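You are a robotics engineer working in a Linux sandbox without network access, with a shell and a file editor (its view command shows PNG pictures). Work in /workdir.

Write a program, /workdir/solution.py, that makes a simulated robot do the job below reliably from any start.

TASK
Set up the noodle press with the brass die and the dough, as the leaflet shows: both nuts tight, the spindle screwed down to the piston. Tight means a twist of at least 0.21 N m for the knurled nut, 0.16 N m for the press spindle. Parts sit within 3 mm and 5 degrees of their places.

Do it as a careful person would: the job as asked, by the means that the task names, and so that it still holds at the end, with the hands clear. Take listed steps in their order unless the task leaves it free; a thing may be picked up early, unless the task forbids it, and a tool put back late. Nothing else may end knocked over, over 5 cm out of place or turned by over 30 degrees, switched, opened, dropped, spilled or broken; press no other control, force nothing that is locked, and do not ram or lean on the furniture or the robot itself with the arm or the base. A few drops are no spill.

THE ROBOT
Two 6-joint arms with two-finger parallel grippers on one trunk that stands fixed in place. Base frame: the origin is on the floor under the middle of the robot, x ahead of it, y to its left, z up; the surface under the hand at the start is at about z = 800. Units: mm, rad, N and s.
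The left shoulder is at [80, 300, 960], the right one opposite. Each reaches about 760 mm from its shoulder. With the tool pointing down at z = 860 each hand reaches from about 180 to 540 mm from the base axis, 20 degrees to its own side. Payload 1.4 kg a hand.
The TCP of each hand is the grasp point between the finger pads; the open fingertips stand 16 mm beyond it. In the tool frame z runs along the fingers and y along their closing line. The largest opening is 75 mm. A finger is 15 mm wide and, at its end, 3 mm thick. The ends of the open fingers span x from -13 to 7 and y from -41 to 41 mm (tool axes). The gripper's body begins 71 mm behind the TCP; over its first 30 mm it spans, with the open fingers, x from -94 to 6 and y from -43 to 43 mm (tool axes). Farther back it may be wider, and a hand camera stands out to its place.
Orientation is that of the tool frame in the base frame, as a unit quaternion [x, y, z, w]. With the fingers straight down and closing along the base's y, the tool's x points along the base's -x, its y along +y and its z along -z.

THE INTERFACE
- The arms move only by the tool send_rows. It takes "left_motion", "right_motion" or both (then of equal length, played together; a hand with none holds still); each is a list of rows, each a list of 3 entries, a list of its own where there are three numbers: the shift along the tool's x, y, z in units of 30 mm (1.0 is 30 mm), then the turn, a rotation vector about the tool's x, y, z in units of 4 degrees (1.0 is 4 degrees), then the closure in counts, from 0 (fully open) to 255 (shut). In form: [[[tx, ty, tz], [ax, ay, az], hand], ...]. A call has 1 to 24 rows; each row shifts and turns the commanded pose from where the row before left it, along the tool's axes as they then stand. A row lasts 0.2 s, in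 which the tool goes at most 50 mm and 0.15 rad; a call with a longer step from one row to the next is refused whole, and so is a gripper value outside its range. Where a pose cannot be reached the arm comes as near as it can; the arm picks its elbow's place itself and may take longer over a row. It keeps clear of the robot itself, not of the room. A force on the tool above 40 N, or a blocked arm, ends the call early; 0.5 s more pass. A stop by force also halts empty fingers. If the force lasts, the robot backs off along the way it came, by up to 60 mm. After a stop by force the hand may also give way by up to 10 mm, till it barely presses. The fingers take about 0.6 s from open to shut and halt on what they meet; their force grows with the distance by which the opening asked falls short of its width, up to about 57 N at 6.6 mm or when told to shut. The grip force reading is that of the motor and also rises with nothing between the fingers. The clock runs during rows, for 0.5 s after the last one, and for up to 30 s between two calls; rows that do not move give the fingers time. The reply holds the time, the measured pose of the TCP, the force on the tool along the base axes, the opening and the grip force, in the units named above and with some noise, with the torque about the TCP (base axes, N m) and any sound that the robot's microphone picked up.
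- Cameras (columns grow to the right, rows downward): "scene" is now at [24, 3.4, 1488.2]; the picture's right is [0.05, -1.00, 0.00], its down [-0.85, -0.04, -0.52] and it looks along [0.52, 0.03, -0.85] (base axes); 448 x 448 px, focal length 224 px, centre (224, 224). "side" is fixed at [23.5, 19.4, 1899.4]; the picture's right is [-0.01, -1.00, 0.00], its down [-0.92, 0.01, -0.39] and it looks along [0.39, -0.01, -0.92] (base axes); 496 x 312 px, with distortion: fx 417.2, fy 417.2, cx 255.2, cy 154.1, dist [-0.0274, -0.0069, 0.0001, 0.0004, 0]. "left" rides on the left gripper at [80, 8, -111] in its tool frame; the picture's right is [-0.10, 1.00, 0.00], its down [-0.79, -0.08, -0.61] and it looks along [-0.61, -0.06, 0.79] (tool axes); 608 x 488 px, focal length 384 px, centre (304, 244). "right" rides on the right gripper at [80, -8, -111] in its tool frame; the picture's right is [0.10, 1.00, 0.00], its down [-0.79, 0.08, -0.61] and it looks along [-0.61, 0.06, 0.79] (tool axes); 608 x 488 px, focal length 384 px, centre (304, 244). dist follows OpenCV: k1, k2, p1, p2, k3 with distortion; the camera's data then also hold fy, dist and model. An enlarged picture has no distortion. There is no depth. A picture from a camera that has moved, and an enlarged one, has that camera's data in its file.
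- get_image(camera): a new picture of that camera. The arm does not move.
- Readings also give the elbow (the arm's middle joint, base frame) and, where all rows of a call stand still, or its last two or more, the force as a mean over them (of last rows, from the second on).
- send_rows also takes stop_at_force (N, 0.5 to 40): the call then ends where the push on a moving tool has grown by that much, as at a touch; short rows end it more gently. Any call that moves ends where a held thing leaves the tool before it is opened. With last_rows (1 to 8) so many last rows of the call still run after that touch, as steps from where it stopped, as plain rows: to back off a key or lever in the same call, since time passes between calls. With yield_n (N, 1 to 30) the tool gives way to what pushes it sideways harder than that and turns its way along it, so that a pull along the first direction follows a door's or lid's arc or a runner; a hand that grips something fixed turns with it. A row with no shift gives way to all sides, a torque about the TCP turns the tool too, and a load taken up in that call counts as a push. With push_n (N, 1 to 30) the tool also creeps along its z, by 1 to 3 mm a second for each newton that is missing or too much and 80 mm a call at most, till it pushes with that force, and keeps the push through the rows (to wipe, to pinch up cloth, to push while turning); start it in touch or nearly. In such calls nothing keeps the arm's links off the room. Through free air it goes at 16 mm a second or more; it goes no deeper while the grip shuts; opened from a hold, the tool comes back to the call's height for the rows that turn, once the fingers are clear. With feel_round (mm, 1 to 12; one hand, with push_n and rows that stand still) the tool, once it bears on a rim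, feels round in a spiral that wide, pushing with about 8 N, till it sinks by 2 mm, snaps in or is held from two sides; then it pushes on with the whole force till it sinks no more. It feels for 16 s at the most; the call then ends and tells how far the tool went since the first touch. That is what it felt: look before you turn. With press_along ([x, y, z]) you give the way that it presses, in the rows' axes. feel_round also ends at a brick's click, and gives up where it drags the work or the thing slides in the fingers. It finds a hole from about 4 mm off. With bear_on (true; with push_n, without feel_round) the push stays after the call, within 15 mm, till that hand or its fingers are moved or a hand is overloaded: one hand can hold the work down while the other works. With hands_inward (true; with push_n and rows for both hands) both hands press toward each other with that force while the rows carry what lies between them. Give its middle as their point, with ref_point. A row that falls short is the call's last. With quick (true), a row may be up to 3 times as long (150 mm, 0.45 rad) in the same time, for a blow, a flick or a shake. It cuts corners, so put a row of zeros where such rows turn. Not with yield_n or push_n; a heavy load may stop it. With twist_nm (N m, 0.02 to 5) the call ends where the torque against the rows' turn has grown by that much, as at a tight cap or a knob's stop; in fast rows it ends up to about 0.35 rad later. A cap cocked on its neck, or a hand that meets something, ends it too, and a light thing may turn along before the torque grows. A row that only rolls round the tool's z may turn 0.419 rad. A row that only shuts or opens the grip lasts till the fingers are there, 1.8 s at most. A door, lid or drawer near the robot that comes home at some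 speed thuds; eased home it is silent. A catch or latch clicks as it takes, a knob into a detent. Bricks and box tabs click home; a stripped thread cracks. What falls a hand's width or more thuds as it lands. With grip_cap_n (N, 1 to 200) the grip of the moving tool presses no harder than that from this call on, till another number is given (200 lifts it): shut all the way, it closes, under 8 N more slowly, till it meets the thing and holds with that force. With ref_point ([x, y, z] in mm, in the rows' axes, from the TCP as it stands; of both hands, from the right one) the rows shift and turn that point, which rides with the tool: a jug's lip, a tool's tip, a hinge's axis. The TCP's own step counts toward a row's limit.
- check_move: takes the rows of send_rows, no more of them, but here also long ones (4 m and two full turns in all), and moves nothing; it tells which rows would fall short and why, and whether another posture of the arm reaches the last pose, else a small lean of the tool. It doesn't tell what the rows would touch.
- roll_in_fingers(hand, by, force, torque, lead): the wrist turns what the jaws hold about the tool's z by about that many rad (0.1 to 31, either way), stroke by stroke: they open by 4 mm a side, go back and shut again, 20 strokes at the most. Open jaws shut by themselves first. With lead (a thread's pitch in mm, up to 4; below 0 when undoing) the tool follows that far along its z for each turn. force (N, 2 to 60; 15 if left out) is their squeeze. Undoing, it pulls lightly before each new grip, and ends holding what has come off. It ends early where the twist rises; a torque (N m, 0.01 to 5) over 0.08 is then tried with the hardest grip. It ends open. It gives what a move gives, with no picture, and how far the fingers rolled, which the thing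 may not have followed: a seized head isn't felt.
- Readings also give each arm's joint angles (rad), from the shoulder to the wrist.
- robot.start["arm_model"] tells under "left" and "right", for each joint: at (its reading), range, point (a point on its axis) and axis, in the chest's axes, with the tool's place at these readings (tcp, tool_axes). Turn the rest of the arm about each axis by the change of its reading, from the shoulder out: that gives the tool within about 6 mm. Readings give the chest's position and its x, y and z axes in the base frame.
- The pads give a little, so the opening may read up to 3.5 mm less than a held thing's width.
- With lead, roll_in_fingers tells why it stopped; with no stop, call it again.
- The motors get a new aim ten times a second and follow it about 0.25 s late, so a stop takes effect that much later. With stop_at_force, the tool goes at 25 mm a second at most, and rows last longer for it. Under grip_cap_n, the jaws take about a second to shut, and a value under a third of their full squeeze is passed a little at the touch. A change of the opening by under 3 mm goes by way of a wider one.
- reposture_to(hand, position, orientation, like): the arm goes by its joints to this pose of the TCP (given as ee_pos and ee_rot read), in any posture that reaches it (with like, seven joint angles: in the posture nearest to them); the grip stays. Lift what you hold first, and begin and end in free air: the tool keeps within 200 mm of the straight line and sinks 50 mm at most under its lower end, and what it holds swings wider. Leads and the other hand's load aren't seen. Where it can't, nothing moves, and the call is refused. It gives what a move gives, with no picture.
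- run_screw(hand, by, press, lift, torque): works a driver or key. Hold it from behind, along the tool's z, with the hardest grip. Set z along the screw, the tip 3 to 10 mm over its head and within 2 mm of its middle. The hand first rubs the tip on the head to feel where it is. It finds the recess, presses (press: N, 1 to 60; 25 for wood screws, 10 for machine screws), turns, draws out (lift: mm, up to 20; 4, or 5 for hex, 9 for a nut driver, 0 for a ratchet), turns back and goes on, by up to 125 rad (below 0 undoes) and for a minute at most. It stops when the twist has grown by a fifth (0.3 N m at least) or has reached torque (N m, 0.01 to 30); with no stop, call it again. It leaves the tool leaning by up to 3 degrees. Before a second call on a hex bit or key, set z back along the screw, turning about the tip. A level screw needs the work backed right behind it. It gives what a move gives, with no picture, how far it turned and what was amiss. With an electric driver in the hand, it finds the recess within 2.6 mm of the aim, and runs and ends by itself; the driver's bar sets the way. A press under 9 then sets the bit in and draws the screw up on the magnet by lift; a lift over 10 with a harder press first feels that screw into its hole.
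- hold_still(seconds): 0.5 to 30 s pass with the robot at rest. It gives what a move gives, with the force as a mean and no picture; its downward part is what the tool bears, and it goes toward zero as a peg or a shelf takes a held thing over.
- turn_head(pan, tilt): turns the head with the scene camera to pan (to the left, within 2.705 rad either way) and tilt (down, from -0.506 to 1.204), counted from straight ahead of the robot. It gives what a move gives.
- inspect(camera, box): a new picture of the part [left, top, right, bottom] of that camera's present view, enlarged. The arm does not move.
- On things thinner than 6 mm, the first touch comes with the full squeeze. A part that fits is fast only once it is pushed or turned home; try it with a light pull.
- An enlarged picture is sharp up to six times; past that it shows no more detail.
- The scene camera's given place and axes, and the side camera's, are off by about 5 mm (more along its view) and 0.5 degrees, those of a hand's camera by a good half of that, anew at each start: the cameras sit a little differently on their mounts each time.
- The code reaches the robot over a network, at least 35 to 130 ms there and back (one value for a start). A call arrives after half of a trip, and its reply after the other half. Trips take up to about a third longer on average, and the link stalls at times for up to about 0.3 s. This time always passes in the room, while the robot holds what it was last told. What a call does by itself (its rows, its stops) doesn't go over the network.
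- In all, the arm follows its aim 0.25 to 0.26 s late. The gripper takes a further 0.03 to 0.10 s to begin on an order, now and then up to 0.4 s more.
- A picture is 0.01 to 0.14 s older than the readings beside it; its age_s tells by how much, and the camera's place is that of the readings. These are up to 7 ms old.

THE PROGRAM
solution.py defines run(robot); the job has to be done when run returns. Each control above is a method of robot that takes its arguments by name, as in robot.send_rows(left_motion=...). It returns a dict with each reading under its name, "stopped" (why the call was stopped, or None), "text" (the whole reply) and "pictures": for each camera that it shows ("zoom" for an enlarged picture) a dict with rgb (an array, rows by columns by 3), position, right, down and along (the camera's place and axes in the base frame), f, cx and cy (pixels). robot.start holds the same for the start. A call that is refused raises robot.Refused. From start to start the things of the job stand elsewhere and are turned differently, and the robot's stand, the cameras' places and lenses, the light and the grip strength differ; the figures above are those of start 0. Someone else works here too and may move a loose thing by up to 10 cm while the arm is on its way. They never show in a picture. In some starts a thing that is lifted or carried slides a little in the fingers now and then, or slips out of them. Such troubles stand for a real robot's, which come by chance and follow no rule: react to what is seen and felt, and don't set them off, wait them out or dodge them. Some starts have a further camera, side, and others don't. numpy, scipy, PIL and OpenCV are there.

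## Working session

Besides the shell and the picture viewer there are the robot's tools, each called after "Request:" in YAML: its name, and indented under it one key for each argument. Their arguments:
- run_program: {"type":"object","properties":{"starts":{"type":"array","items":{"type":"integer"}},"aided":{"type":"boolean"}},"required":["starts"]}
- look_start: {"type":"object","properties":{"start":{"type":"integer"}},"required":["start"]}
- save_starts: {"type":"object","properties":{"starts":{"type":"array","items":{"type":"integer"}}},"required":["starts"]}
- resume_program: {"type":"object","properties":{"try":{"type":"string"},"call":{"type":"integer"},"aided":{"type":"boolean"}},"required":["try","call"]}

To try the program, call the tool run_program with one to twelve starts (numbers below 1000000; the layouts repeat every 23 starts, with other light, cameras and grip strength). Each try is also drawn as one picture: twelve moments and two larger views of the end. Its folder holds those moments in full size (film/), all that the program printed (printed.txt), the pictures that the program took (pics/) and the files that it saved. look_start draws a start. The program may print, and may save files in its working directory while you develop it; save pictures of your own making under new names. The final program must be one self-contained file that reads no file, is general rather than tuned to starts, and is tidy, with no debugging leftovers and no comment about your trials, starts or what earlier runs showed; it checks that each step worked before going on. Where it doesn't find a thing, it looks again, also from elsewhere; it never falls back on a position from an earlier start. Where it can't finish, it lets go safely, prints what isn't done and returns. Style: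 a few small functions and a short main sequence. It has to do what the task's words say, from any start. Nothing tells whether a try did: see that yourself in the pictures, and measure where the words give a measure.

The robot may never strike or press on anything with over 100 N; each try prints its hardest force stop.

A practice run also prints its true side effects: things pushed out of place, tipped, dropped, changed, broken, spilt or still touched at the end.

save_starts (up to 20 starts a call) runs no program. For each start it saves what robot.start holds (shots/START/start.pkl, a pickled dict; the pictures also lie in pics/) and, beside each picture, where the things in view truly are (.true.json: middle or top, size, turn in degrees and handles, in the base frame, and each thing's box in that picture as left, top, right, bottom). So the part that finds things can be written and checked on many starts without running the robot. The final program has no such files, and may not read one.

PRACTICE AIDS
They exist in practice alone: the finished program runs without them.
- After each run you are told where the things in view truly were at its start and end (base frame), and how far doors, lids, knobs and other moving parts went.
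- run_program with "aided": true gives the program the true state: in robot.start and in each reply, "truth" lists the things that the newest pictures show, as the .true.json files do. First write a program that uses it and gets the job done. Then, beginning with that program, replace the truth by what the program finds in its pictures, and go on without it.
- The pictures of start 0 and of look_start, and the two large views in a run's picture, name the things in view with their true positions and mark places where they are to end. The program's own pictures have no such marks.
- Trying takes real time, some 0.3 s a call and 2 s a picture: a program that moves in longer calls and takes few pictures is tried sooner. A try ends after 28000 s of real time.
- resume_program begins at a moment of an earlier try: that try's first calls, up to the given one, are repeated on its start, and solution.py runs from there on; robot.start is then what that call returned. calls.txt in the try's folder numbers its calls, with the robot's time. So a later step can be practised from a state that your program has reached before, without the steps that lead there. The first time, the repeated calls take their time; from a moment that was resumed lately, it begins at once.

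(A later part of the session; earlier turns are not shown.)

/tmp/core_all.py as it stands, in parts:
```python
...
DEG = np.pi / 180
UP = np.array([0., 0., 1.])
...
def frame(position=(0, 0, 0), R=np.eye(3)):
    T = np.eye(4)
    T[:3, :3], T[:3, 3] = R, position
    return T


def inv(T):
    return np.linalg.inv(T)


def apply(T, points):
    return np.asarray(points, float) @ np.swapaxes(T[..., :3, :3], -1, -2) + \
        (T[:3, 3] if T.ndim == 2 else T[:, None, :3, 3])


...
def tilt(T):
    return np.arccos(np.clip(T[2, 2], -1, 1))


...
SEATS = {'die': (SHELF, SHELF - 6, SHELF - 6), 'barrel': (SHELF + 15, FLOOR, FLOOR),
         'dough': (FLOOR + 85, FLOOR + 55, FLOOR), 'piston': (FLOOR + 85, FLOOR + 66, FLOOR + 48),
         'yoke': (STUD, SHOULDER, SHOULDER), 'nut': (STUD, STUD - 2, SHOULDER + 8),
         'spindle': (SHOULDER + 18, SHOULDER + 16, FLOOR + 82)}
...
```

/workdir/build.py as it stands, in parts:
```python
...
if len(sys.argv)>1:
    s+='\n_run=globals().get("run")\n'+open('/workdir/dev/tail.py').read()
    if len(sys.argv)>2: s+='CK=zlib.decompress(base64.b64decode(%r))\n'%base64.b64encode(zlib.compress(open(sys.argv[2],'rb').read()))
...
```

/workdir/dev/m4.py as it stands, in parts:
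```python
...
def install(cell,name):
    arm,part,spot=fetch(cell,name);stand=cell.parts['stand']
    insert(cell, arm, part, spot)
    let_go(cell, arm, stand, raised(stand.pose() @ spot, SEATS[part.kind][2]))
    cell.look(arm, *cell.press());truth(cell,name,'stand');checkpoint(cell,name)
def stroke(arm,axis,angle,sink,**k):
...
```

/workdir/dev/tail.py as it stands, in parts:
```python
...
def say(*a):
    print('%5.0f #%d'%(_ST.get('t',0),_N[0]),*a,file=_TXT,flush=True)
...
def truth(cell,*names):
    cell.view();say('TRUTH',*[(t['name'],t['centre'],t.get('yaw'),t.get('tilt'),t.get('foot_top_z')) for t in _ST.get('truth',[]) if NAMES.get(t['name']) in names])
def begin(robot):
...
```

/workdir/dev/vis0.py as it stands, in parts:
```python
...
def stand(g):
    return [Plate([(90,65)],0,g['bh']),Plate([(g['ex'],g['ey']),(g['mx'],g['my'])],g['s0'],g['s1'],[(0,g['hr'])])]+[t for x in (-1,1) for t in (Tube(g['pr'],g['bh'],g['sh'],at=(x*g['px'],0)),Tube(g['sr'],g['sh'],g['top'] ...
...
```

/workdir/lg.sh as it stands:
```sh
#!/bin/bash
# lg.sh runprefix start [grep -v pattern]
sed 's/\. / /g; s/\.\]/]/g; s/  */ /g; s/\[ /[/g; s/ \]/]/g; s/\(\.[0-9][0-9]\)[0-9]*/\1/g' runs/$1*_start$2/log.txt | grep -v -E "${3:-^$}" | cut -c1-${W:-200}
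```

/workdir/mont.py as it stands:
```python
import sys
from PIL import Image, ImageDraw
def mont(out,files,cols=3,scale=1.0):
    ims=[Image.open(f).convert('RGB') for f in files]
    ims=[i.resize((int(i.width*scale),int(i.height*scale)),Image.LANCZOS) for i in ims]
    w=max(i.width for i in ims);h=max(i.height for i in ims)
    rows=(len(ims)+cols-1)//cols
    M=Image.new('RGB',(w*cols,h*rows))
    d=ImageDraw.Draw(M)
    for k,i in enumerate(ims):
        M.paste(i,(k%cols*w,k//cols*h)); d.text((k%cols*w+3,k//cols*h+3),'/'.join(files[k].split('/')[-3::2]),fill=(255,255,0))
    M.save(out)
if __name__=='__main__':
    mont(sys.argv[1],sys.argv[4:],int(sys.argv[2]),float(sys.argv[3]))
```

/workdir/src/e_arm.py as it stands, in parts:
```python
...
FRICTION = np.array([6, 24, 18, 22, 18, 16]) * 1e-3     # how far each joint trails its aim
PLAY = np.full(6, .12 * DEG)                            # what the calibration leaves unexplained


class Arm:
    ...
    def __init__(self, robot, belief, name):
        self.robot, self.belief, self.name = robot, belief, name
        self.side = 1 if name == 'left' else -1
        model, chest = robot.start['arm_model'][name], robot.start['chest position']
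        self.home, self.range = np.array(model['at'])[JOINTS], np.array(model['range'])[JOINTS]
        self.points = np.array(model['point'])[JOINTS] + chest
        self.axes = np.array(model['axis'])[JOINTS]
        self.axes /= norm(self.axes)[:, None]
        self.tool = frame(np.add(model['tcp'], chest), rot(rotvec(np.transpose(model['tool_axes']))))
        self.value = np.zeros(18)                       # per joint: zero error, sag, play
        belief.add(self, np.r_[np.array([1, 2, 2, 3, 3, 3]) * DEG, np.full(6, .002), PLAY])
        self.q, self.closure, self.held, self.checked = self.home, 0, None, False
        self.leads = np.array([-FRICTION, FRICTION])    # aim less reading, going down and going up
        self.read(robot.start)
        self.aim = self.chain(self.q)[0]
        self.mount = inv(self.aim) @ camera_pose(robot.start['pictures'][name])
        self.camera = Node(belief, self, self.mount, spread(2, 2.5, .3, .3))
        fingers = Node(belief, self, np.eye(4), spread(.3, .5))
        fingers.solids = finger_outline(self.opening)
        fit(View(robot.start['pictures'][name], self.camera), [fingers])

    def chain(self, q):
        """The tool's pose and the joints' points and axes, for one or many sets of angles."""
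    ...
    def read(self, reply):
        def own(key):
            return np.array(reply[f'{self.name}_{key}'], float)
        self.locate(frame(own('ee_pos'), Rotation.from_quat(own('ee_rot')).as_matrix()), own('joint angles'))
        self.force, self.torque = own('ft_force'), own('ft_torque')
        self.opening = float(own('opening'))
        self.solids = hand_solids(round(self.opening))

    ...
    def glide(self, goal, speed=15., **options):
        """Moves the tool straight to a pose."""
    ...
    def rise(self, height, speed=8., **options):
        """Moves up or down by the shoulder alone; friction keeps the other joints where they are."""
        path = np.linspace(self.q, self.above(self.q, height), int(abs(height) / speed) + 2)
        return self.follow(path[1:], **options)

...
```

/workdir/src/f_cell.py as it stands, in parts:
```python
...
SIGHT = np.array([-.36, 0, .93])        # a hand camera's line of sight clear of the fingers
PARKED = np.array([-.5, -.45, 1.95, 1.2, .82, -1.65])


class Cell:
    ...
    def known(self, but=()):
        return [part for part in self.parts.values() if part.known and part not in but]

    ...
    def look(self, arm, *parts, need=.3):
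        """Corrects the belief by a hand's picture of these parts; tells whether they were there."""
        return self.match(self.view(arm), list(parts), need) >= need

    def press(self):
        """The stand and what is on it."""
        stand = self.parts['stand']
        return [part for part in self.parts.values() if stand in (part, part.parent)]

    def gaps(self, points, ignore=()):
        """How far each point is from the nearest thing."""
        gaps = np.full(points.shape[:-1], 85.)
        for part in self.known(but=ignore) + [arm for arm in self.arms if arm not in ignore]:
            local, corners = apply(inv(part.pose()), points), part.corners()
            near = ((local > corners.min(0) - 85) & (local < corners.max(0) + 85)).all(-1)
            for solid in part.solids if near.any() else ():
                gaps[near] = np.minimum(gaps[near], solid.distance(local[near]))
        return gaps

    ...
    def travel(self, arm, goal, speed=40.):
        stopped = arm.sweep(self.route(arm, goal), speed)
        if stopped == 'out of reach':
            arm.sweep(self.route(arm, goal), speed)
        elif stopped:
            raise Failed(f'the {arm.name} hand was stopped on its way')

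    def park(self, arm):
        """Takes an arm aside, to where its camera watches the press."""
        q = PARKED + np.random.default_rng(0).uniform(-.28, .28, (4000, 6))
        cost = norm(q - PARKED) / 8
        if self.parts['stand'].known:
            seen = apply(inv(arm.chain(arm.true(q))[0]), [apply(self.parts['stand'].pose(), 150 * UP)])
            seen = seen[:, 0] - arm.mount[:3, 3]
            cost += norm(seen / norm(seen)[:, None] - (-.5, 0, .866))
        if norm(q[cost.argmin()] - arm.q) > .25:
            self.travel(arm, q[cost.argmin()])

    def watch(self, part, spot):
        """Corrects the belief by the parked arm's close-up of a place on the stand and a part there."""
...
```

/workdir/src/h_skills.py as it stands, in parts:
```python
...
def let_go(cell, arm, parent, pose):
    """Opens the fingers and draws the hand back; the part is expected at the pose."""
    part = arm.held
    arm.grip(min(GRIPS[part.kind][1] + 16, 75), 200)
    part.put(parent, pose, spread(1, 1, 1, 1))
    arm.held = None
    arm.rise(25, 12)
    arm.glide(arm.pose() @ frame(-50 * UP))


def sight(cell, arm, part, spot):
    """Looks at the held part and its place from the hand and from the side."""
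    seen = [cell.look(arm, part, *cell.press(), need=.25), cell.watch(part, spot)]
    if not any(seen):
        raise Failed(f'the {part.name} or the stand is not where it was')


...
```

```bash
cd /workdir && python3 - <<'EOF'
def sub(f,a,b,n=1):
    s=open(f).read(); assert a in s,(f,a); open(f,'w').write(s.replace(a,b,n))
sub('src/f_cell.py',"""        for part in self.known(but=ignore) + [arm for arm in self.arms if arm not in ignore]:
            local, corners = apply(inv(part.pose()), points), part.corners()
""","""        bodies = [(part, part.pose()) for part in self.known(but=ignore)]
        for part, pose in bodies + [(arm, arm.parked) for arm in self.arms if arm not in ignore]:
            local, corners = apply(inv(pose), points), part.corners()
""")
sub('src/f_cell.py',"""            self.travel(arm, q[cost.argmin()])
""","""            self.travel(arm, q[cost.argmin()])
        arm.parked = arm.pose()
""")
sub('src/e_arm.py',"self.aim = self.chain(self.q)[0]\n        self.mount","self.aim, self.parked = self.chain(np.array([self.q, PARKED]))[0]\n        self.mount")
sub('src/f_cell.py',"PARKED = np.array([-.5, -.45, 1.95, 1.2, .82, -1.65])\n","")
sub('src/e_arm.py',"leaves unexplained\n","leaves unexplained\nPARKED = np.array([-.5, -.45, 1.95, 1.2, .82, -1.65])   # aside, the camera toward the middle\n")
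sub('src/h_skills.py',"""    arm.rise(25, 12)
    arm.glide(arm.pose() @ frame(-50 * UP))
""","""    arm.rise(35, 12)
""")
sub('dev/m4.py',"cell.look(arm, *cell.press());truth","sight(cell,arm,part,spot[:3,3]+SEATS[part.kind][0]*UP);say('END',(inv(stand.pose()@spot)@part.pose())[:3,3],tilt(part.pose())/DEG);truth")
sub('dev/tail.py',"(t['name'],t['centre'],t.get('yaw'),t.get('tilt'),t.get('foot_top_z'))","(t['name'][-5:],t['centre'][:2],t.get('yaw'),t.get('tilt'),t.get('foot_top_z')[0])")
EOF
python3 build.py dev/m4.py; for s in 12 18 16; do python3 dev/sim.py $s 400; done
```

```text
  203 #219   fit 92 l f383 nut+ q 0.60 z -1.0 [0. 0. 0.] [0. 0. 0.]
  203 #219 free [ -0.12   0.34 169.77] tilt 0.7158521908408814
  203 #220 TRUTH ('d nut', [443.0, -336.0], -72.0, 0, 800.0) ('d nut', [286.0, -277.0], -124.0, 0, 800.0)
  206 #221   stroke 90 did 90 room 0.38 miss [-0.   -0.   -0.02] F [ 0.2  0.9 -0.5] M [ 0.    0.01 -0.02] None
  208 #223   grip 0 -> 28.5 0.0 F [ 0.2  0.9 -0.5]

. 0.]
  135 #133   fit 48 l f383 spindle+ q 0.60 z -1.0 [0. 0. 0.] [0. 0. 0.]
  135 #133 free [ -0.33  -0.12 166.22] tilt 0.6895618495677951
  135 #134 TRUTH ('indle', [607.0, -200.0], -100.0, 0, 812.0)
  140 #136   stroke 90 did 90 room 0.29 miss [ 0.01 -0.01 -0.09] F [-0.6 -0.2  0.2] M [0.03 0.01 0.03] None
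  143 #138   lower 1 [ 0.   0.  -0.3]
  144 #139   grip 0 -> 55.0 0.2 F [-0.6 -0.2  0.2]

. 0.]
  116 #123   fit 48 r f383 nut+ q 0.60 z -1.0 [0. 0. 0.] [0. 0. 0.]
  116 #123 free [  0.2   -0.35 169.88] tilt 0.9011689574723596
  116 #124 TRUTH ('d nut', [291.0, 29.0], 92.0, 0, 800.0) ('d nut', [314.0, -46.0], 169.0, 0, 800.0)
  119 #125   stroke 90 did 90 room 0.32 miss [ 0.01  0.01 -0.01] F [ 0.3 -0.1  0. ] M [ 0.01 -0.04  0.01] None
  121 #127   grip 0 -> 28.5 0.0 F [ 0.3 -0.1  0. ]
```

Request:
run_program:
  starts: [12,16,18,7]
  aided: true

```text
start 12: the program ran to its end; ended at 493 s after 289 calls; force stops 0; side effects: np nut0 is still touched; picture: runs/018_start12/film.png
truly, at the start (base frame, mm): press stand middle [504.0, 50.0, 895.0], turned 64.0 degrees; round noodle die middle [321.0, 1.0, 810.0], turned -88.0 degrees; press barrel middle [545.0, 223.0, 842.0], turned 82.0 degrees; rice dough roll middle [314.0, 113.0, 824.0], turned -147.0 degrees; press piston middle [372.0, 355.0, 817.0], turned 76.0 degrees; press yoke middle [361.0, -162.0, 809.0], turned 149.0 degrees; knurled nut middle [443.0, -336.0, 808.0], turned -72.0 degrees; knurled nut middle [286.0, -277.0, 808.0], turned -124.0 degrees; press spindle middle [597.0, -203.0, 854.0], turned -83.0 degrees; dough board middle [460.0, 310.0, 804.0], turned -86.0 degrees; flat noodle die middle [350.0, 205.0, 810.0], turned -90.0 degrees; spindle block middle [597.0, -203.0, 822.0], turned -98.0 degrees; steel bowl middle [590.0, -545.0, 830.0], turned 90.0 degrees; leaflet middle [742.0, 158.0, 933.0], turned -86.0 degrees; tea towel middle [700.0, 568.0, 803.0]; round chopping block middle [470.0, -710.0, 825.0], turned 90.0 degrees
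truly, at the end (base frame, mm): press stand middle [504.0, 50.0, 895.0], turned 64.0 degrees; round noodle die middle [504.0, 50.0, 889.0], turned -115.0 degrees; press barrel middle [504.0, 50.0, 931.0], turned 132.0 degrees; rice dough roll middle [504.0, 51.0, 913.0], turned -96.0 degrees; press piston middle [505.0, 50.0, 954.0], turned -65.0 degrees; press yoke middle [504.0, 50.0, 984.0], turned -116.0 degrees; knurled nut middle [475.0, -11.0, 996.0], turned -94.0 degrees; knurled nut middle [286.0, -277.0, 808.0], turned -124.0 degrees; press spindle middle [597.0, -203.0, 854.0], turned -83.0 degrees; flat noodle die middle [350.0, 205.0, 810.0], turned -90.0 degrees; spindle block middle [597.0, -203.0, 822.0], turned -98.0 degrees; dough board middle [460.0, 310.0, 804.0], turned -86.0 degrees; leaflet middle [742.0, 158.0, 933.0], turned -86.0 degrees

start 16: the program ran to its end; ended at 263 s after 150 calls; force stops 0; side effects: np nut0 is still touched; picture: runs/018_start16/film.png
truly, at the start (base frame, mm): press stand middle [448.0, 50.0, 895.0], turned 178.0 degrees; round noodle die middle [436.0, 206.0, 810.0], turned -65.0 degrees; press barrel middle [498.0, 390.0, 842.0], turned -71.0 degrees; rice dough roll middle [403.0, 419.0, 824.0], turned 60.0 degrees; press piston middle [415.0, -90.0, 817.0], turned -132.0 degrees; press yoke middle [303.0, -217.0, 809.0], turned 74.0 degrees; knurled nut middle [291.0, 29.0, 808.0], turned 92.0 degrees; knurled nut middle [314.0, -46.0, 808.0], turned 169.0 degrees; press spindle middle [527.0, -171.0, 854.0], turned -69.0 degrees; dough board middle [410.0, 310.0, 804.0], turned -86.0 degrees; flat noodle die middle [300.0, 205.0, 810.0], turned -90.0 degrees; spindle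 block middle [527.0, -171.0, 822.0], turned -84.0 degrees; leaflet middle [658.0, 173.0, 933.0], turned -88.0 degrees; steel bowl middle [540.0, -545.0, 830.0], turned 90.0 degrees; tea towel middle [650.0, 568.0, 803.0]
truly, at the end (base frame, mm): press stand middle [448.0, 49.0, 895.0], turned 178.0 degrees; round noodle die middle [436.0, 206.0, 810.0], turned -65.0 degrees; press barrel middle [498.0, 390.0, 842.0], turned -71.0 degrees; rice dough roll middle [403.0, 419.0, 824.0], turned 60.0 degrees; press piston middle [415.0, -90.0, 817.0], turned -132.0 degrees; press yoke middle [447.0, 49.0, 984.0], turned 178.0 degrees; knurled nut middle [380.0, 51.0, 996.0], turned 67.0 degrees; knurled nut middle [314.0, -46.0, 808.0], turned 169.0 degrees; press spindle middle [527.0, -171.0, 854.0], turned -69.0 degrees; flat noodle die middle [300.0, 205.0, 810.0], turned -90.0 degrees; leaflet middle [658.0, 173.0, 933.0], turned -88.0 degrees; spindle block middle [527.0, -171.0, 822.0], turned -84.0 degrees; dough board middle [410.0, 310.0, 804.0], turned -86.0 degrees; steel bowl middle [540.0, -545.0, 830.0], turned 90.0 degrees

start 18: the program ran to its end; ended at 148 s after 79 calls; force stops 0; side effects: none; picture: runs/018_start18/film.png
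truly, at the start (base frame, mm): press stand middle [467.0, 61.0, 895.0], turned 61.0 degrees; round noodle die middle [260.0, 8.0, 810.0], turned -76.0 degrees; press barrel middle [512.0, 236.0, 842.0], turned 33.0 degrees; rice dough roll middle [225.0, 131.0, 824.0], turned -164.0 degrees; press piston middle [311.0, -81.0, 817.0], turned -157.0 degrees; press yoke middle [266.0, -220.0, 809.0], turned -59.0 degrees; knurled nut middle [413.0, -150.0, 808.0], turned 96.0 degrees; knurled nut middle [354.0, -405.0, 808.0], turned -25.0 degrees; press spindle middle [607.0, -200.0, 854.0], turned -100.0 degrees; dough board middle [410.0, 260.0, 804.0], turned -86.0 degrees; flat noodle die middle [300.0, 155.0, 810.0], turned -90.0 degrees; spindle block middle [607.0, -200.0, 822.0], turned -115.0 degrees; steel bowl middle [540.0, -595.0, 830.0], turned 90.0 degrees; tea towel middle [650.0, 518.0, 803.0]; leaflet middle [717.0, 111.0, 933.0], turned -82.0 degrees
truly, at the end (base frame, mm): press stand middle [467.0, 61.0, 895.0], turned 61.0 degrees; round noodle die middle [260.0, 8.0, 810.0], turned -76.0 degrees; press barrel middle [512.0, 236.0, 842.0], turned 33.0 degrees; rice dough roll middle [225.0, 131.0, 824.0], turned -164.0 degrees; press piston middle [311.0, -81.0, 817.0], turned -157.0 degrees; press yoke middle [467.0, 61.0, 984.0], turned 61.0 degrees; knurled nut middle [413.0, -150.0, 808.0], turned 96.0 degrees; knurled nut middle [354.0, -405.0, 808.0], turned -25.0 degrees; press spindle middle [607.0, -200.0, 854.0], turned -100.0 degrees; dough board middle [410.0, 260.0, 804.0], turned -86.0 degrees; flat noodle die middle [300.0, 155.0, 810.0], turned -90.0 degrees
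truly, parts that move: shiny gas stove cartridge lid turns from 0 (shut) to 105 (open) degrees: -0 at the start, -0 to -0 on the way, -0 at the end
EXC

start 7: the program ran to its end; ended at 548 s after 315 calls; force stops 0; side effects: np nut0 is still touched; picture: runs/018_start7/film.png
truly, at the start (base frame, mm): press stand middle [527.0, -120.0, 895.0], turned 20.0 degrees; round noodle die middle [440.0, 293.0, 810.0], turned 18.0 degrees; press barrel middle [426.0, 208.0, 842.0], turned -100.0 degrees; rice dough roll middle [639.0, 80.0, 824.0], turned -105.0 degrees; press piston middle [505.0, 60.0, 817.0], turned 152.0 degrees; press yoke middle [501.0, -339.0, 809.0], turned 97.0 degrees; knurled nut middle [369.0, -109.0, 808.0], turned 8.0 degrees; knurled nut middle [377.0, -412.0, 808.0], turned -133.0 degrees; press spindle middle [649.0, -366.0, 854.0], turned -103.0 degrees; dough board middle [510.0, 160.0, 804.0], turned -86.0 degrees; flat noodle die middle [400.0, 55.0, 810.0], turned -90.0 degrees; round chopping block middle [520.0, -860.0, 825.0], turned 90.0 degrees; steel bowl middle [640.0, -695.0, 830.0], turned 90.0 degrees; tea towel middle [750.0, 418.0, 803.0]; spindle block middle [649.0, -366.0, 822.0], turned -118.0 degrees
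truly, at the end (base frame, mm): press stand middle [527.0, -120.0, 895.0], turned 20.0 degrees; round noodle die middle [526.0, -120.0, 889.0], turned 30.0 degrees; press barrel middle [527.0, -120.0, 931.0], turned -70.0 degrees; rice dough roll middle [529.0, -121.0, 913.0], turned -87.0 degrees; press piston middle [527.0, -121.0, 954.0], turned 139.0 degrees; press yoke middle [527.0, -120.0, 984.0], turned 20.0 degrees; knurled nut middle [463.0, -143.0, 996.0], turned -48.0 degrees; knurled nut middle [377.0, -412.0, 808.0], turned -133.0 degrees; press spindle middle [649.0, -366.0, 854.0], turned -103.0 degrees; flat noodle die middle [400.0, 55.0, 810.0], turned -90.0 degrees; spindle block middle [649.0, -366.0, 822.0], turned -118.0 degrees; dough board middle [510.0, 160.0, 804.0], turned -86.0 degrees; leaflet middle [806.0, 35.0, 933.0], turned -94.0 degrees
```

```bash
cd /workdir && for s in 12 7; do echo == $s; W=120 ./lg.sh 018 $s 'File|\^\^|fit|CHECK|lower|grip|TRUTH|line_up' | sed '/PLAN nut/,$d'; done;  W=190 ./lg.sh 018 18 'File|\^\^' | tail -16
```

```text
== 12
 16 #10 PLAN die 0.70 left 28.0
 73 #40 dip pose [0.38 -0.5 78.17] tilt 0.65 [-2.8 1.8 1.1]
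 73 #42 seen pose [0.65 -0.54 78.44] tilt 0.34 [-2.8 1.8 1.1]
 79 #46 END [0.3 -0.37 78.2] 0.05
 79 #47 PLAN barrel 0.97 left 27.99
 122 #71 dip pose [1.13 1.25 88.56] tilt 1.38 [-4.2 2.1 -2.8]
 122 #73 seen pose [1.02 0.66 89.06] tilt 1.34 [-4.2 2.1 -2.8]
 127 #77 END [0.57 0.52 88.54] 0.16
 127 #78 PLAN dough 0.95 left 35.00
 182 #109 dip pose [0.74 -0.26 162.87] tilt 1.26 [-3.1 1 -1.9]
 182 #111 seen pose [0.23 0.15 163.52] tilt 1.05 [-3.1 1 -1.9]
 186 #112 deep pose [0.34 -0.52 146.1] tilt 3.13 [-2.4 0.3 -1]
 189 #116 END [0.14 0.02 88.14] 0.06
 189 #117 PLAN piston 0.95 left 35.00
 236 #142 dip pose [0.56 -0.68 170.19] tilt 0.81 [-1.6 1 0.2]
 241 #143 wiggled pose [0.68 -2.09 163.63] tilt 1.60 [2 -0.7 0.7]
 241 #145 seen pose [0.25 -1.41 164] tilt 1.64 [2 -0.7 0.7]
 245 #146 deep pose [0.01 -1.57 160.26] tilt 2.00 [0.4 -0.1 0.4]
 248 #150 END [-0.35 0.1 136.09] 1.09
 248 #151 PLAN yoke 0.94 left 35.00
 259 #156 FAILED the yoke is not where it was
 266 #158 REFIND yoke [363.39 -160.91 801.11] [444.0, -198.0, 809.0] 0
 266 #158 PLAN yoke 0.81 left 46.0
 320 #186 dip pose [-0.68 -0.12 178.43] tilt 0.90 [-0.5 1.1 -2.6]
 320 #188 seen pose [-0.88 -0.24 179.12] tilt 0.88 [-0.5 1.1 -2.6]
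 324 #189 deep pose [-0.85 0.18 175.5] tilt 1.21 [-1.4 0.7 -2.5]
 326 #193 END [-0.93 -0.08 174.33] 0.39
== 7
 17 #10 PLAN die 0.16 left 46.0
 73 #39 dip pose [-0.18 0.53 82.95] tilt 0.90 [-6 3.4 0.6]
 78 #40 wiggled pose [0.32 -0.3 83.19] tilt 0.92 [-3 1.5 1.1]
 84 #41 wiggled pose [-0.96 -1.93 78.11] tilt 0.65 [-0.7 -0.1 -0.3]
 84 #43 seen pose [-0.75 -2.14 79.27] tilt 1.39 [-0.7 -0.1 -0.3]
 89 #47 END [-0.22 0.13 78.36] 0.09
 89 #48 PLAN barrel 0.89 left 52.0
 148 #78 dip pose [-0.29 -1.26 93.83] tilt 0.96 [-0.5 1.1 0.2]
 148 #80 seen pose [-0.17 -0.66 94.64] tilt 0.89 [-0.5 1.1 0.2]
 151 #81 deep pose [-0.39 -0.87 88.81] tilt 1.26 [-4.7 2.5 -1]
 154 #85 END [-0.53 -0.47 88.93] 0.34
 154 #86 PLAN dough 0.89 left 52.0
 209 #119 dip pose [1.06 -0.24 160.81] tilt 1.32 [-0.9 1.2 0]
 209 #121 seen pose [0.77 0.67 161.88] tilt 1.07 [-0.9 1.2 0]
 213 #122 deep pose [0.95 0.91 139.62] tilt 3.04 [-5 3.5 -2]
 216 #126 END [0 -0 88] 2.83e-06
 216 #127 PLAN piston 0.97 right 28.0
 278 #160 dip pose [1.02 0.23 166.38] tilt 1.07 [-0.9 -1.3 0]
 278 #162 seen pose [0.67 -0.04 165.55] tilt 1.00 [-0.9 -1.3 0]
 282 #163 deep pose [0.45 -0.19 155.56] tilt 2.18 [-1.3 -0.8 -0.2]
 285 #167 END [-0.59 0.55 136.14] 0.70
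 285 #168 PLAN yoke 0.82 right 41.00
 366 #210 dip pose [0.21 0.08 180.45] tilt 8.13 [-1.5 -0.9 -2.5]
 366 #212 seen pose [0.04 0.27 180] tilt 7.91 [-1.5 -0.9 -2.5]
 370 #213 deep pose [-0.17 -0.56 178.94] tilt 7.92 [-0.4 0.1 0.5]
 373 #217 END [-0.07 0.01 174.29] 0.29
 122 #68 fit 22 r f383 spindle q 0.30 z 3.9 [-13.3 -1.7 -4.1]
 127 #70 fit 23 r f383 spindle q 0.26 z 1.4 [0 0 0]
 127 #70 FAILED the spindle is not where it was
 132 #72 REFIND spindle [603.46 -208.25 812.83] [607.0, -200.0, 854.0] 0
 132 #72 PLAN spindle 0.66 right 59.99
 134 #73 grip 75 -> 75.0 0.0 F [0.8 0.4 1.7]
 138 #75 fit 24 r f383 spindle q 0.31 z 3.0 [-9.9 -0.5 -3.1]
 142 #77 fit 25 r f383 spindle q 0.24 z 3.0 [0 0 0]
 142 #77 FAILED the spindle is not where it was
 148 #79 REFIND spindle [603.73 -206.4 812.58] [607.0, -200.0, 854.0] 0
 148 #79 Traceback (most recent call last):
 try: dev(Spy(robot))
 if x>460: thread(cell,'spindle',0)
 arm,part,spot=fetch(cell,name,x);stand=cell.parts['stand'];touch=SEATS[part.kind][0];pitch=1.25 if part.kind=='nut' else 5
TypeError: cannot unpack non-iterable NoneType object
```

```bash
cd /workdir && W=170 ./lg.sh 018 12 'File|\^\^|CHECK|lower' | sed -n '/PLAN nut/,$p' | sed "s/('stand.*800.0) ('d/('d/; s/('d nut', \[286.*//" | head -90
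```

```text
 326 #194 PLAN nut 0.77 right 46.0
 334 #196 fit 75 l f383 stand+ q 0.64 z 2.4 [0.2 -2.3 -0.3] [-0.4 -2 -0]
 339 #198 fit 76 r f383 stand+ q 0.53 z 4.5 [-3.4 -11.3 -8.2] [-4.2 -10.6 -6.7]
 342 #199 grip 59.5 -> 59.1 0.0 F [-3.4 -1.6 -3.3]
 348 #201 fit 77 r f383 nut q 0.57 z 1.8 [3.1 2.5 5.7]
 351 #203 fit 78 r f383 nut q 0.46 z 0.8 [0.7 0.3 -0.5]
 355 #205 grip 0 -> 27.9 26.6 F [-0.8 -0.5 0.4]
 357 #207 fit 79 r f383 nut q 0.68 z 0.4 [0.4 0.3 -0]
 365 #210 fit 80 r f383 nut+ q 0.50 z 3.4 [-0 -0.1 -0.2] [0.4 3.1 -0]
 365 #211 fit 81 l f2333 nut+ q 0.56 z 2.5 [0.7 -1.6 -1.6] [-0.2 -0.2 0.1]
 370 #213 fit 82 r f383 nut+ q 0.48 z 6.3 [0.1 0.1 -0.9] [-2.2 -0.7 -2.1]
 370 #214 fit 83 l f2309 nut+ q 0.53 z 2.6 [0.3 -1.1 -1.2] [-0.1 -0 0.1]
 378 #217 line_up 3 4.9 -> 0.1
 378 #218 fit 84 r f383 nut+ q 0.49 z 2.0 [0 0 -0.2] [-0.2 0.6 0.2]
 378 #219 fit 85 l f2311 nut+ q 0.55 z 0.9 [0.1 0 -0] [0 0 0]
 383 #221 fit 86 r f383 nut+ q 0.55 z 2.2 [0 0.1 -0.3] [0.4 -0.2 0.3]
 383 #222 fit 87 l f2333 nut+ q 0.57 z 0.8 [0.1 0.1 0.1] [0 -0 0]
 383 #222 dip pose [-0.2 0.49 188.48] tilt 0.11 [-3.4 -1.9 0.7]
 383 #223 TRUTH ('d nut', [475.0, -11.0], 84.0, 0, 989.0) 
 389 #224 stroke -90 did -89 room 0.62 miss [0.63 -2.4 4.67] F [-2.4 -2.7 -0.7] M [-0.18 0.18 0.08] None
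 389 #225 fit 88 r f383 nut+ q 0.48 z 2.3 [0.1 0 -0.3] [-2.3 -0.1 0.4]
 389 #226 fit 89 l f2309 nut+ q 0.59 z 1.8 [-0.1 -0.2 0.2] [-0.2 0 0.1]
 389 #226 turned pose [0.21 -0.09 188.36] tilt 0.76 [-2.4 -2.7 -0.7]
 389 #227 TRUTH ('d nut', [475.0, -11.0], -5.0, 0, 989.0) 
 393 #228 grip 45.5 -> 46.0 0.0 F [-1.9 -2.2 -1]
 393 #229 fit 90 r f383 nut+ q 0.50 z 1.5 [-0.6 0.1 -0.8] [-0.1 0 0.1]
 393 #230 fit 91 l f2333 nut+ q 0.56 z 2.6 [0.5 -0.7 0.7] [-0.1 -0.1 0.1]
 393 #230 free [0.19 -0.03 188.34] tilt 0.78
 393 #231 TRUTH ('d nut', [475.0, -11.0], -5.0, 0, 989.0) 
 400 #232 stroke 90 did 90 room 0.49 miss [0.58 -1.34 2.54] F [-4.4 -0.6 -1.7] M [-0.02 -0.05 -0.04] None
 403 #234 grip 0 -> 29.0 27.1 F [-4.1 -2.2 0.4]
 407 #235 stroke -90 did -89 room 0.61 miss [0.73 -2.66 4.08] F [-2.7 -2.7 0.6] M [-0.14 0.11 0.05] None
 407 #236 fit 92 r f383 nut+ q 0.49 z 1.7 [0.9 0.2 -0.8] [-1.2 -0.1 0.2]
 407 #237 fit 93 l f2333 nut+ q 0.60 z 1.8 [-0.1 -0.2 0.2] [-0.2 -0 0.1]
 407 #237 turned pose [0.04 -0.04 188.05] tilt 0.67 [-2.7 -2.7 0.6]
 407 #238 TRUTH ('d nut', [475.0, -11.0], -94.0, 0, 989.0) 
 411 #239 grip 45.5 -> 45.6 0.0 F [-3.2 -3.9 -1.1]
 411 #240 fit 94 r f383 nut+ q 0.47 z 4.7 [-1 4.5 0.1] [-0.1 0.2 -0.1]
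 411 #241 fit 95 l f2309 nut+ q 0.55 z 2.3 [-0.7 0.7 -0.5] [-0.1 0.1 0.1]
 411 #241 free [0.14 0.39 187.56] tilt 2.25
 411 #242 TRUTH ('d nut', [475.0, -11.0], -94.0, 0, 989.0) 
 418 #243 stroke 90 did 90 room 0.51 miss [0.9 -0.94 0.91] F [-5.6 -0.9 -1.8] M [0.02 -0.03 -0.07] None
 421 #245 grip 0 -> 28.0 26.2 F [-5.3 -2 0.2]
 425 #246 stroke -90 did -89 room 0.61 miss [1.64 -1.66 4.28] F [-2.7 -3.1 -0.1] M [-0.2 0.15 0.1] None
 425 #247 fit 96 r f383 nut+ q 0.50 z 1.7 [0.1 0.2 -1.2] [-0.9 -0.3 -0.2]
 425 #248 fit 97 l f2311 nut+ q 0.57 z 1.7 [-0.5 0.5 -0.3] [0.1 0.2 0.2]
 425 #248 turned pose [0.2 0.12 187.79] tilt 0.54 [-2.7 -3.1 -0.1]
 425 #249 TRUTH ('d nut', [475.0, -11.0], 176.0, 0, 988.0) 
 429 #250 grip 45.5 -> 46.0 0.1 F [-2.2 -3.7 -1.9]
 429 #251 fit 98 r f383 nut+ q 0.46 z 2.9 [-0.2 2.7 0.2] [0 0.4 0.3]
 429 #252 fit 99 l f2311 nut+ q 0.53 z 0.9 [-0.2 0.1 -0] [-0 -0 0.1]
 429 #252 free [0.31 0.79 187.53] tilt 2.02
 429 #253 TRUTH ('d nut', [475.0, -11.0], 176.0, 0, 988.0) 
 436 #254 stroke 90 did 90 room 0.50 miss [0.31 -0.75 0.44] F [-4.5 -1 -2.3] M [-0.01 -0.01 -0.06] None
 438 #256 grip 0 -> 29.1 27.0 F [-2.4 -2.4 -0.4]
 442 #257 stroke -90 did -90 room 0.61 miss [0.53 -2.2 0.49] F [-1.8 -3.7 0.6] M [-0.08 0.11 0.09] None
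 442 #258 fit 100 r f383 nut+ q 0.51 z 1.2 [0.3 -0.1 -1] [-0.1 -0.1 0.1]
 442 #259 fit 101 l f2333 nut+ q 0.54 z 1.5 [-0.1 -0.1 0] [0 -0 0]
 442 #259 turned pose [0.28 0.26 187.55] tilt 0.84 [-1.8 -3.7 0.6]
 442 #260 TRUTH ('d nut', [475.0, -11.0], 87.0, 0, 988.0) 
 446 #261 grip 45.5 -> 45.8 0.1 F [-1.2 -3 -0.5]
 446 #262 fit 102 r f383 nut+ q 0.52 z 1.4 [-0.1 -0.2 -0.8] [-0.2 -0.2 -0.1]
 446 #263 fit 103 l f2309 nut+ q 0.55 z 1.5 [0.2 -0.3 0.4] [0 0 0.1]
 446 #263 free [0.25 0.77 187.67] tilt 0.39
 446 #264 TRUTH ('d nut', [475.0, -11.0], 87.0, 0, 988.0) 
 454 #265 stroke 90 did 90 room 0.47 miss [-0.02 0.76 -0.46] F [-5 -1.4 -2.2] M [0.03 -0.03 0] None
 456 #267 grip 0 -> 28.2 26.1 F [4.1 2.1 0.6]
 460 #268 stroke -90 did -90 room 0.62 miss [1.82 -1.46 -0.08] F [-1.8 -2.6 -0.3] M [-0.06 0.13 0.08] None
 460 #269 fit 104 r f383 nut+ q 0.48 z 1.4 [-0.5 0.2 -1.5] [-0.4 -0.2 -0.2]
 460 #270 fit 105 l f2333 nut+ q 0.56 z 1.5 [-0.7 0.4 -0.4] [-0 0 0.1]
 460 #270 turned pose [0.23 0.16 187.21] tilt 0.72 [-1.8 -2.6 -0.3]
 460 #271 TRUTH ('d nut', [475.0, -11.0], -4.0, 0, 988.0) 
 464 #272 grip 45.5 -> 45.9 0.1 F [-2.7 -2.8 -1.7]
 464 #273 fit 106 r f383 nut+ q 0.52 z 1.5 [0.2 0.5 -0.5] [-0.2 -0.1 0]
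 464 #274 fit 107 l f2311 nut+ q 0.52 z 2.5 [0.7 -0.8 0.8] [-0.1 -0 0]
 464 #274 free [-0.17 0.54 187.32] tilt 0.82
 464 #275 TRUTH ('d nut', [475.0, -11.0], -4.0, 0, 988.0) 
 471 #276 stroke 90 did 90 room 0.49 miss [0.81 -1.16 0.69] F [-4.8 -1.1 -2] M [0 -0.02 -0.01] None
 474 #278 grip 0 -> 28.9 31.5 F [-2.6 -1 -0.1]
 478 #279 stroke -90 did -90 room 0.61 miss [0.85 -1.65 0.13] F [-2.9 -2.9 -0.1] M [-0.08 0.1 0.08] None
 478 #280 fit 108 r f383 nut+ q 0.49 z 1.3 [0.2 -0.3 -1.1] [-0.2 -0 0]
 478 #281 fit 109 l f2311 nut+ q 0.53 z 1.6 [0.2 -0.4 0.4] [-0.1 0 0.1]
 478 #281 turned pose [0.36 -0.14 186.91] tilt 0.61 [-2.9 -2.9 -0.1]
 478 #282 TRUTH ('d nut', [475.0, -11.0], -93.0, 0, 987.0) 
 482 #283 grip 45.5 -> 45.5 0.0 F [-3.4 -3.5 -2.7]
 482 #284 fit 110 r f383 nut+ q 0.50 z 2.2 [-0.8 1.5 -0.9] [-0.2 -0 -0.1]
 482 #285 fit 111 l f2311 nut+ q 0.52 z 1.6 [0.2 -0.3 0.3] [-0 0 0.1]
 482 #285 free [0.31 -0.01 186.94] tilt 0.76
 482 #286 TRUTH ('d nut', [475.0, -11.0], -93.0, 0, 987.0) 
 489 #287 stroke 90 did 90 room 0.47 miss [0.26 -0.79 -0.98] F [-5.5 -1.1 -1.8] M [0 -0.02 -0.04] None
```

```bash
cd /workdir && python3 mont.py v/a.png 3 0.85 runs/018_start18/f02[23].jpg runs/018_start12/f0{86,87,91}.jpg $(W=200 ./lg.sh 018 7 | grep -B2 'seen pose.*7.91' | grep ' l f' | awk '{printf "runs/018_start7/f%03d.jpg",$4}')
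```

```text
(no output)
```

View /workdir/v/a.png

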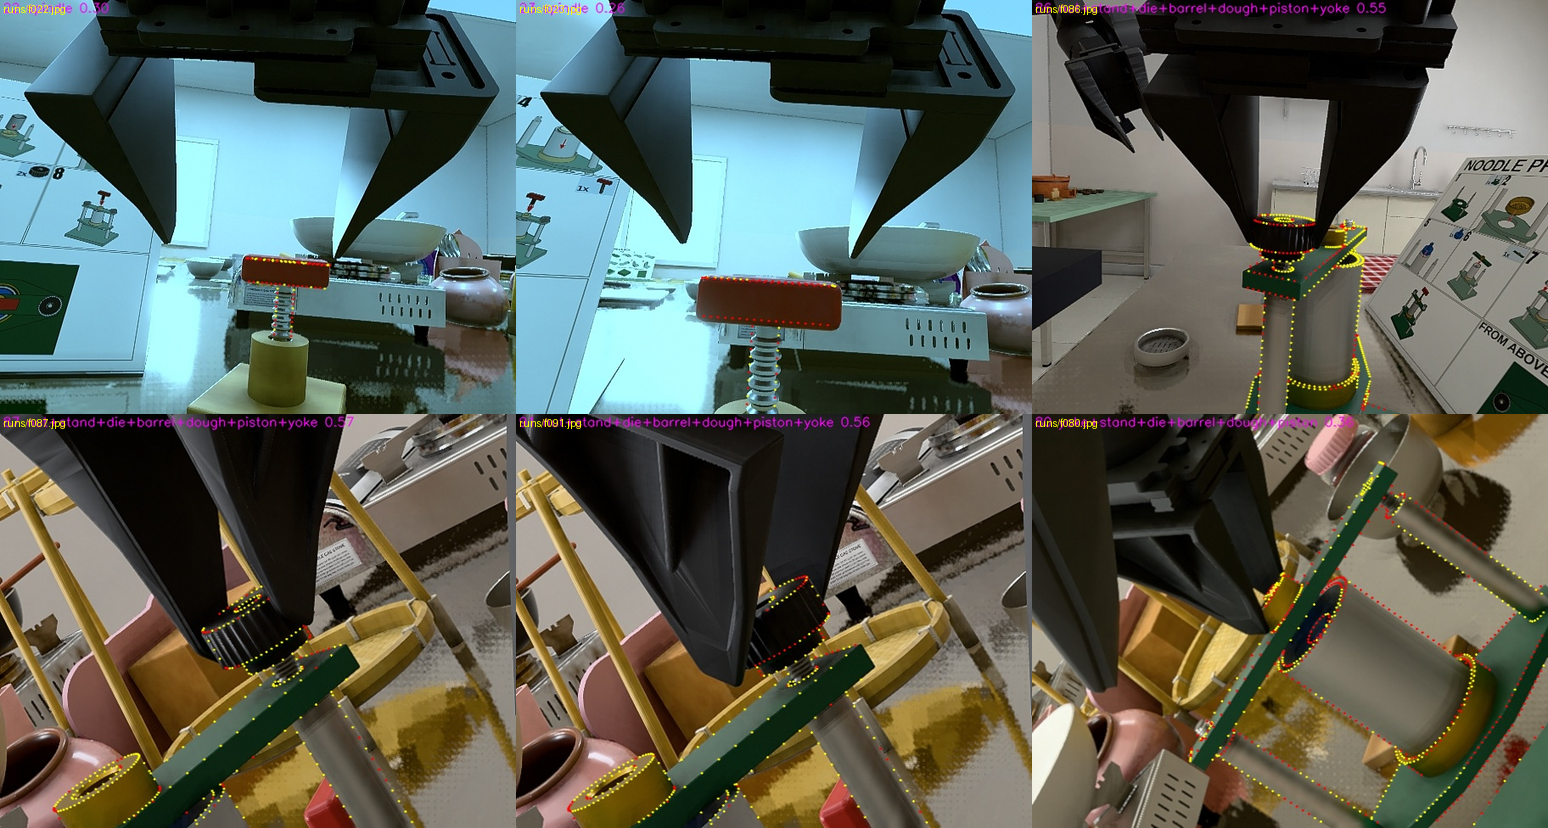

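```bash
cd /workdir && W=120 ./lg.sh 018 7 'File|\^\^|CHECK|TRUTH' | sed -n '/PLAN yoke/,/END/p'; python3 mont.py v/a.png 4 0.64 runs/018_start7/f0{68,69,70,71,75,76,79,82}.jpg
```

```text
 285 #168 PLAN yoke 0.82 right 41.00
 290 #169 grip 56 -> 55.9 0.0 F [1.8 0.6 0.2]
 294 #171 fit 65 r f383 yoke q 0.46 z 2.6 [-4.2 3 11.3]
 298 #173 fit 66 r f383 yoke q 0.54 z 2.5 [0.8 1.3 1.9]
 301 #174 line_up 1 4.4 -> 1.1
 301 #175 fit 67 r f383 yoke q 0.46 z 1.6 [-0.1 -0.3 -0.1]
 303 #176 lower 1 [-1.5 0.5 -0.7]
 305 #177 grip 0 -> 25.2 59.5 F [-2.9 1.4 1.7]
 306 #179 fit 68 r f383 yoke q 0.35 z 4.4 [0.7 0.4 2.5]
 313 #181 fit 69 r f383 yoke+ q 0.42 z 2.4 [-0.4 -0.1 -0.8] [-0.1 1.5 1.5]
 313 #182 fit 70 l f1631 yoke+ q 0.30 z 1.7 [0.2 -0.1 0.2] [0.1 0.2 0.1]
 318 #184 fit 71 r f383 yoke+ q 0.41 z 4.0 [-0.2 -0.1 -1.3] [-1.7 -0.1 0.5]
 318 #185 fit 72 l f1576 yoke+ q 0.36 z 2.1 [-0.1 0.1 -0] [-0.1 0.1 0]
 333 #191 line_up 6 9.8 -> 0.9
 333 #192 fit 73 r f383 yoke+ q 0.48 z 2.6 [0 0 -0.1] [2 0.1 -0.6]
 333 #193 fit 74 l f1600 yoke+ q 0.37 z 1.1 [-0 -0.1 0] [-0 0 -0.1]
 351 #201 line_up 8 1.8 -> 0.9
 351 #202 fit 75 r f383 yoke+ q 0.48 z 0.9 [0 0 -0] [0.1 -0.2 -0.2]
 351 #203 fit 76 l f1600 yoke+ q 0.36 z 0.9 [0 -0.1 0] [-0 -0 -0.1]
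 361 #207 line_up 4 1.1 -> 0.7
 361 #208 fit 77 r f383 yoke+ q 0.48 z 0.7 [0 0 -0] [0.1 -0.1 -0.1]
 361 #209 fit 78 l f1609 yoke+ q 0.37 z 0.8 [0 -0 0] [-0 0 -0]
 366 #210 dip pose [0.21 0.08 180.45] tilt 8.13 [-1.5 -0.9 -2.5]
 366 #211 fit 79 r f383 yoke+ q 0.48 z 1.6 [0.1 0.1 -0.1] [-0.3 0.1 0.1]
 366 #212 fit 80 l f1587 yoke+ q 0.36 z 1.2 [-0.2 -0 0.1] [-0.1 0.1 -0]
 366 #212 seen pose [0.04 0.27 180] tilt 7.91 [-1.5 -0.9 -2.5]
 370 #213 deep pose [-0.17 -0.56 178.94] tilt 7.92 [-0.4 0.1 0.5]
 371 #214 grip 42 -> 42.1 0.0 F [-0.4 -0.2 1.1]
 373 #216 fit 81 r f383 yoke+ q 0.50 z 3.6 [-0.7 1.3 0.4] [-0.4 1.6 0.6]
 373 #217 fit 82 l f1609 yoke+ q 0.41 z 1.4 [0.1 0.5 -0.3] [0 0 -0.1]
 373 #217 END [-0.07 0.01 174.29] 0.29
```

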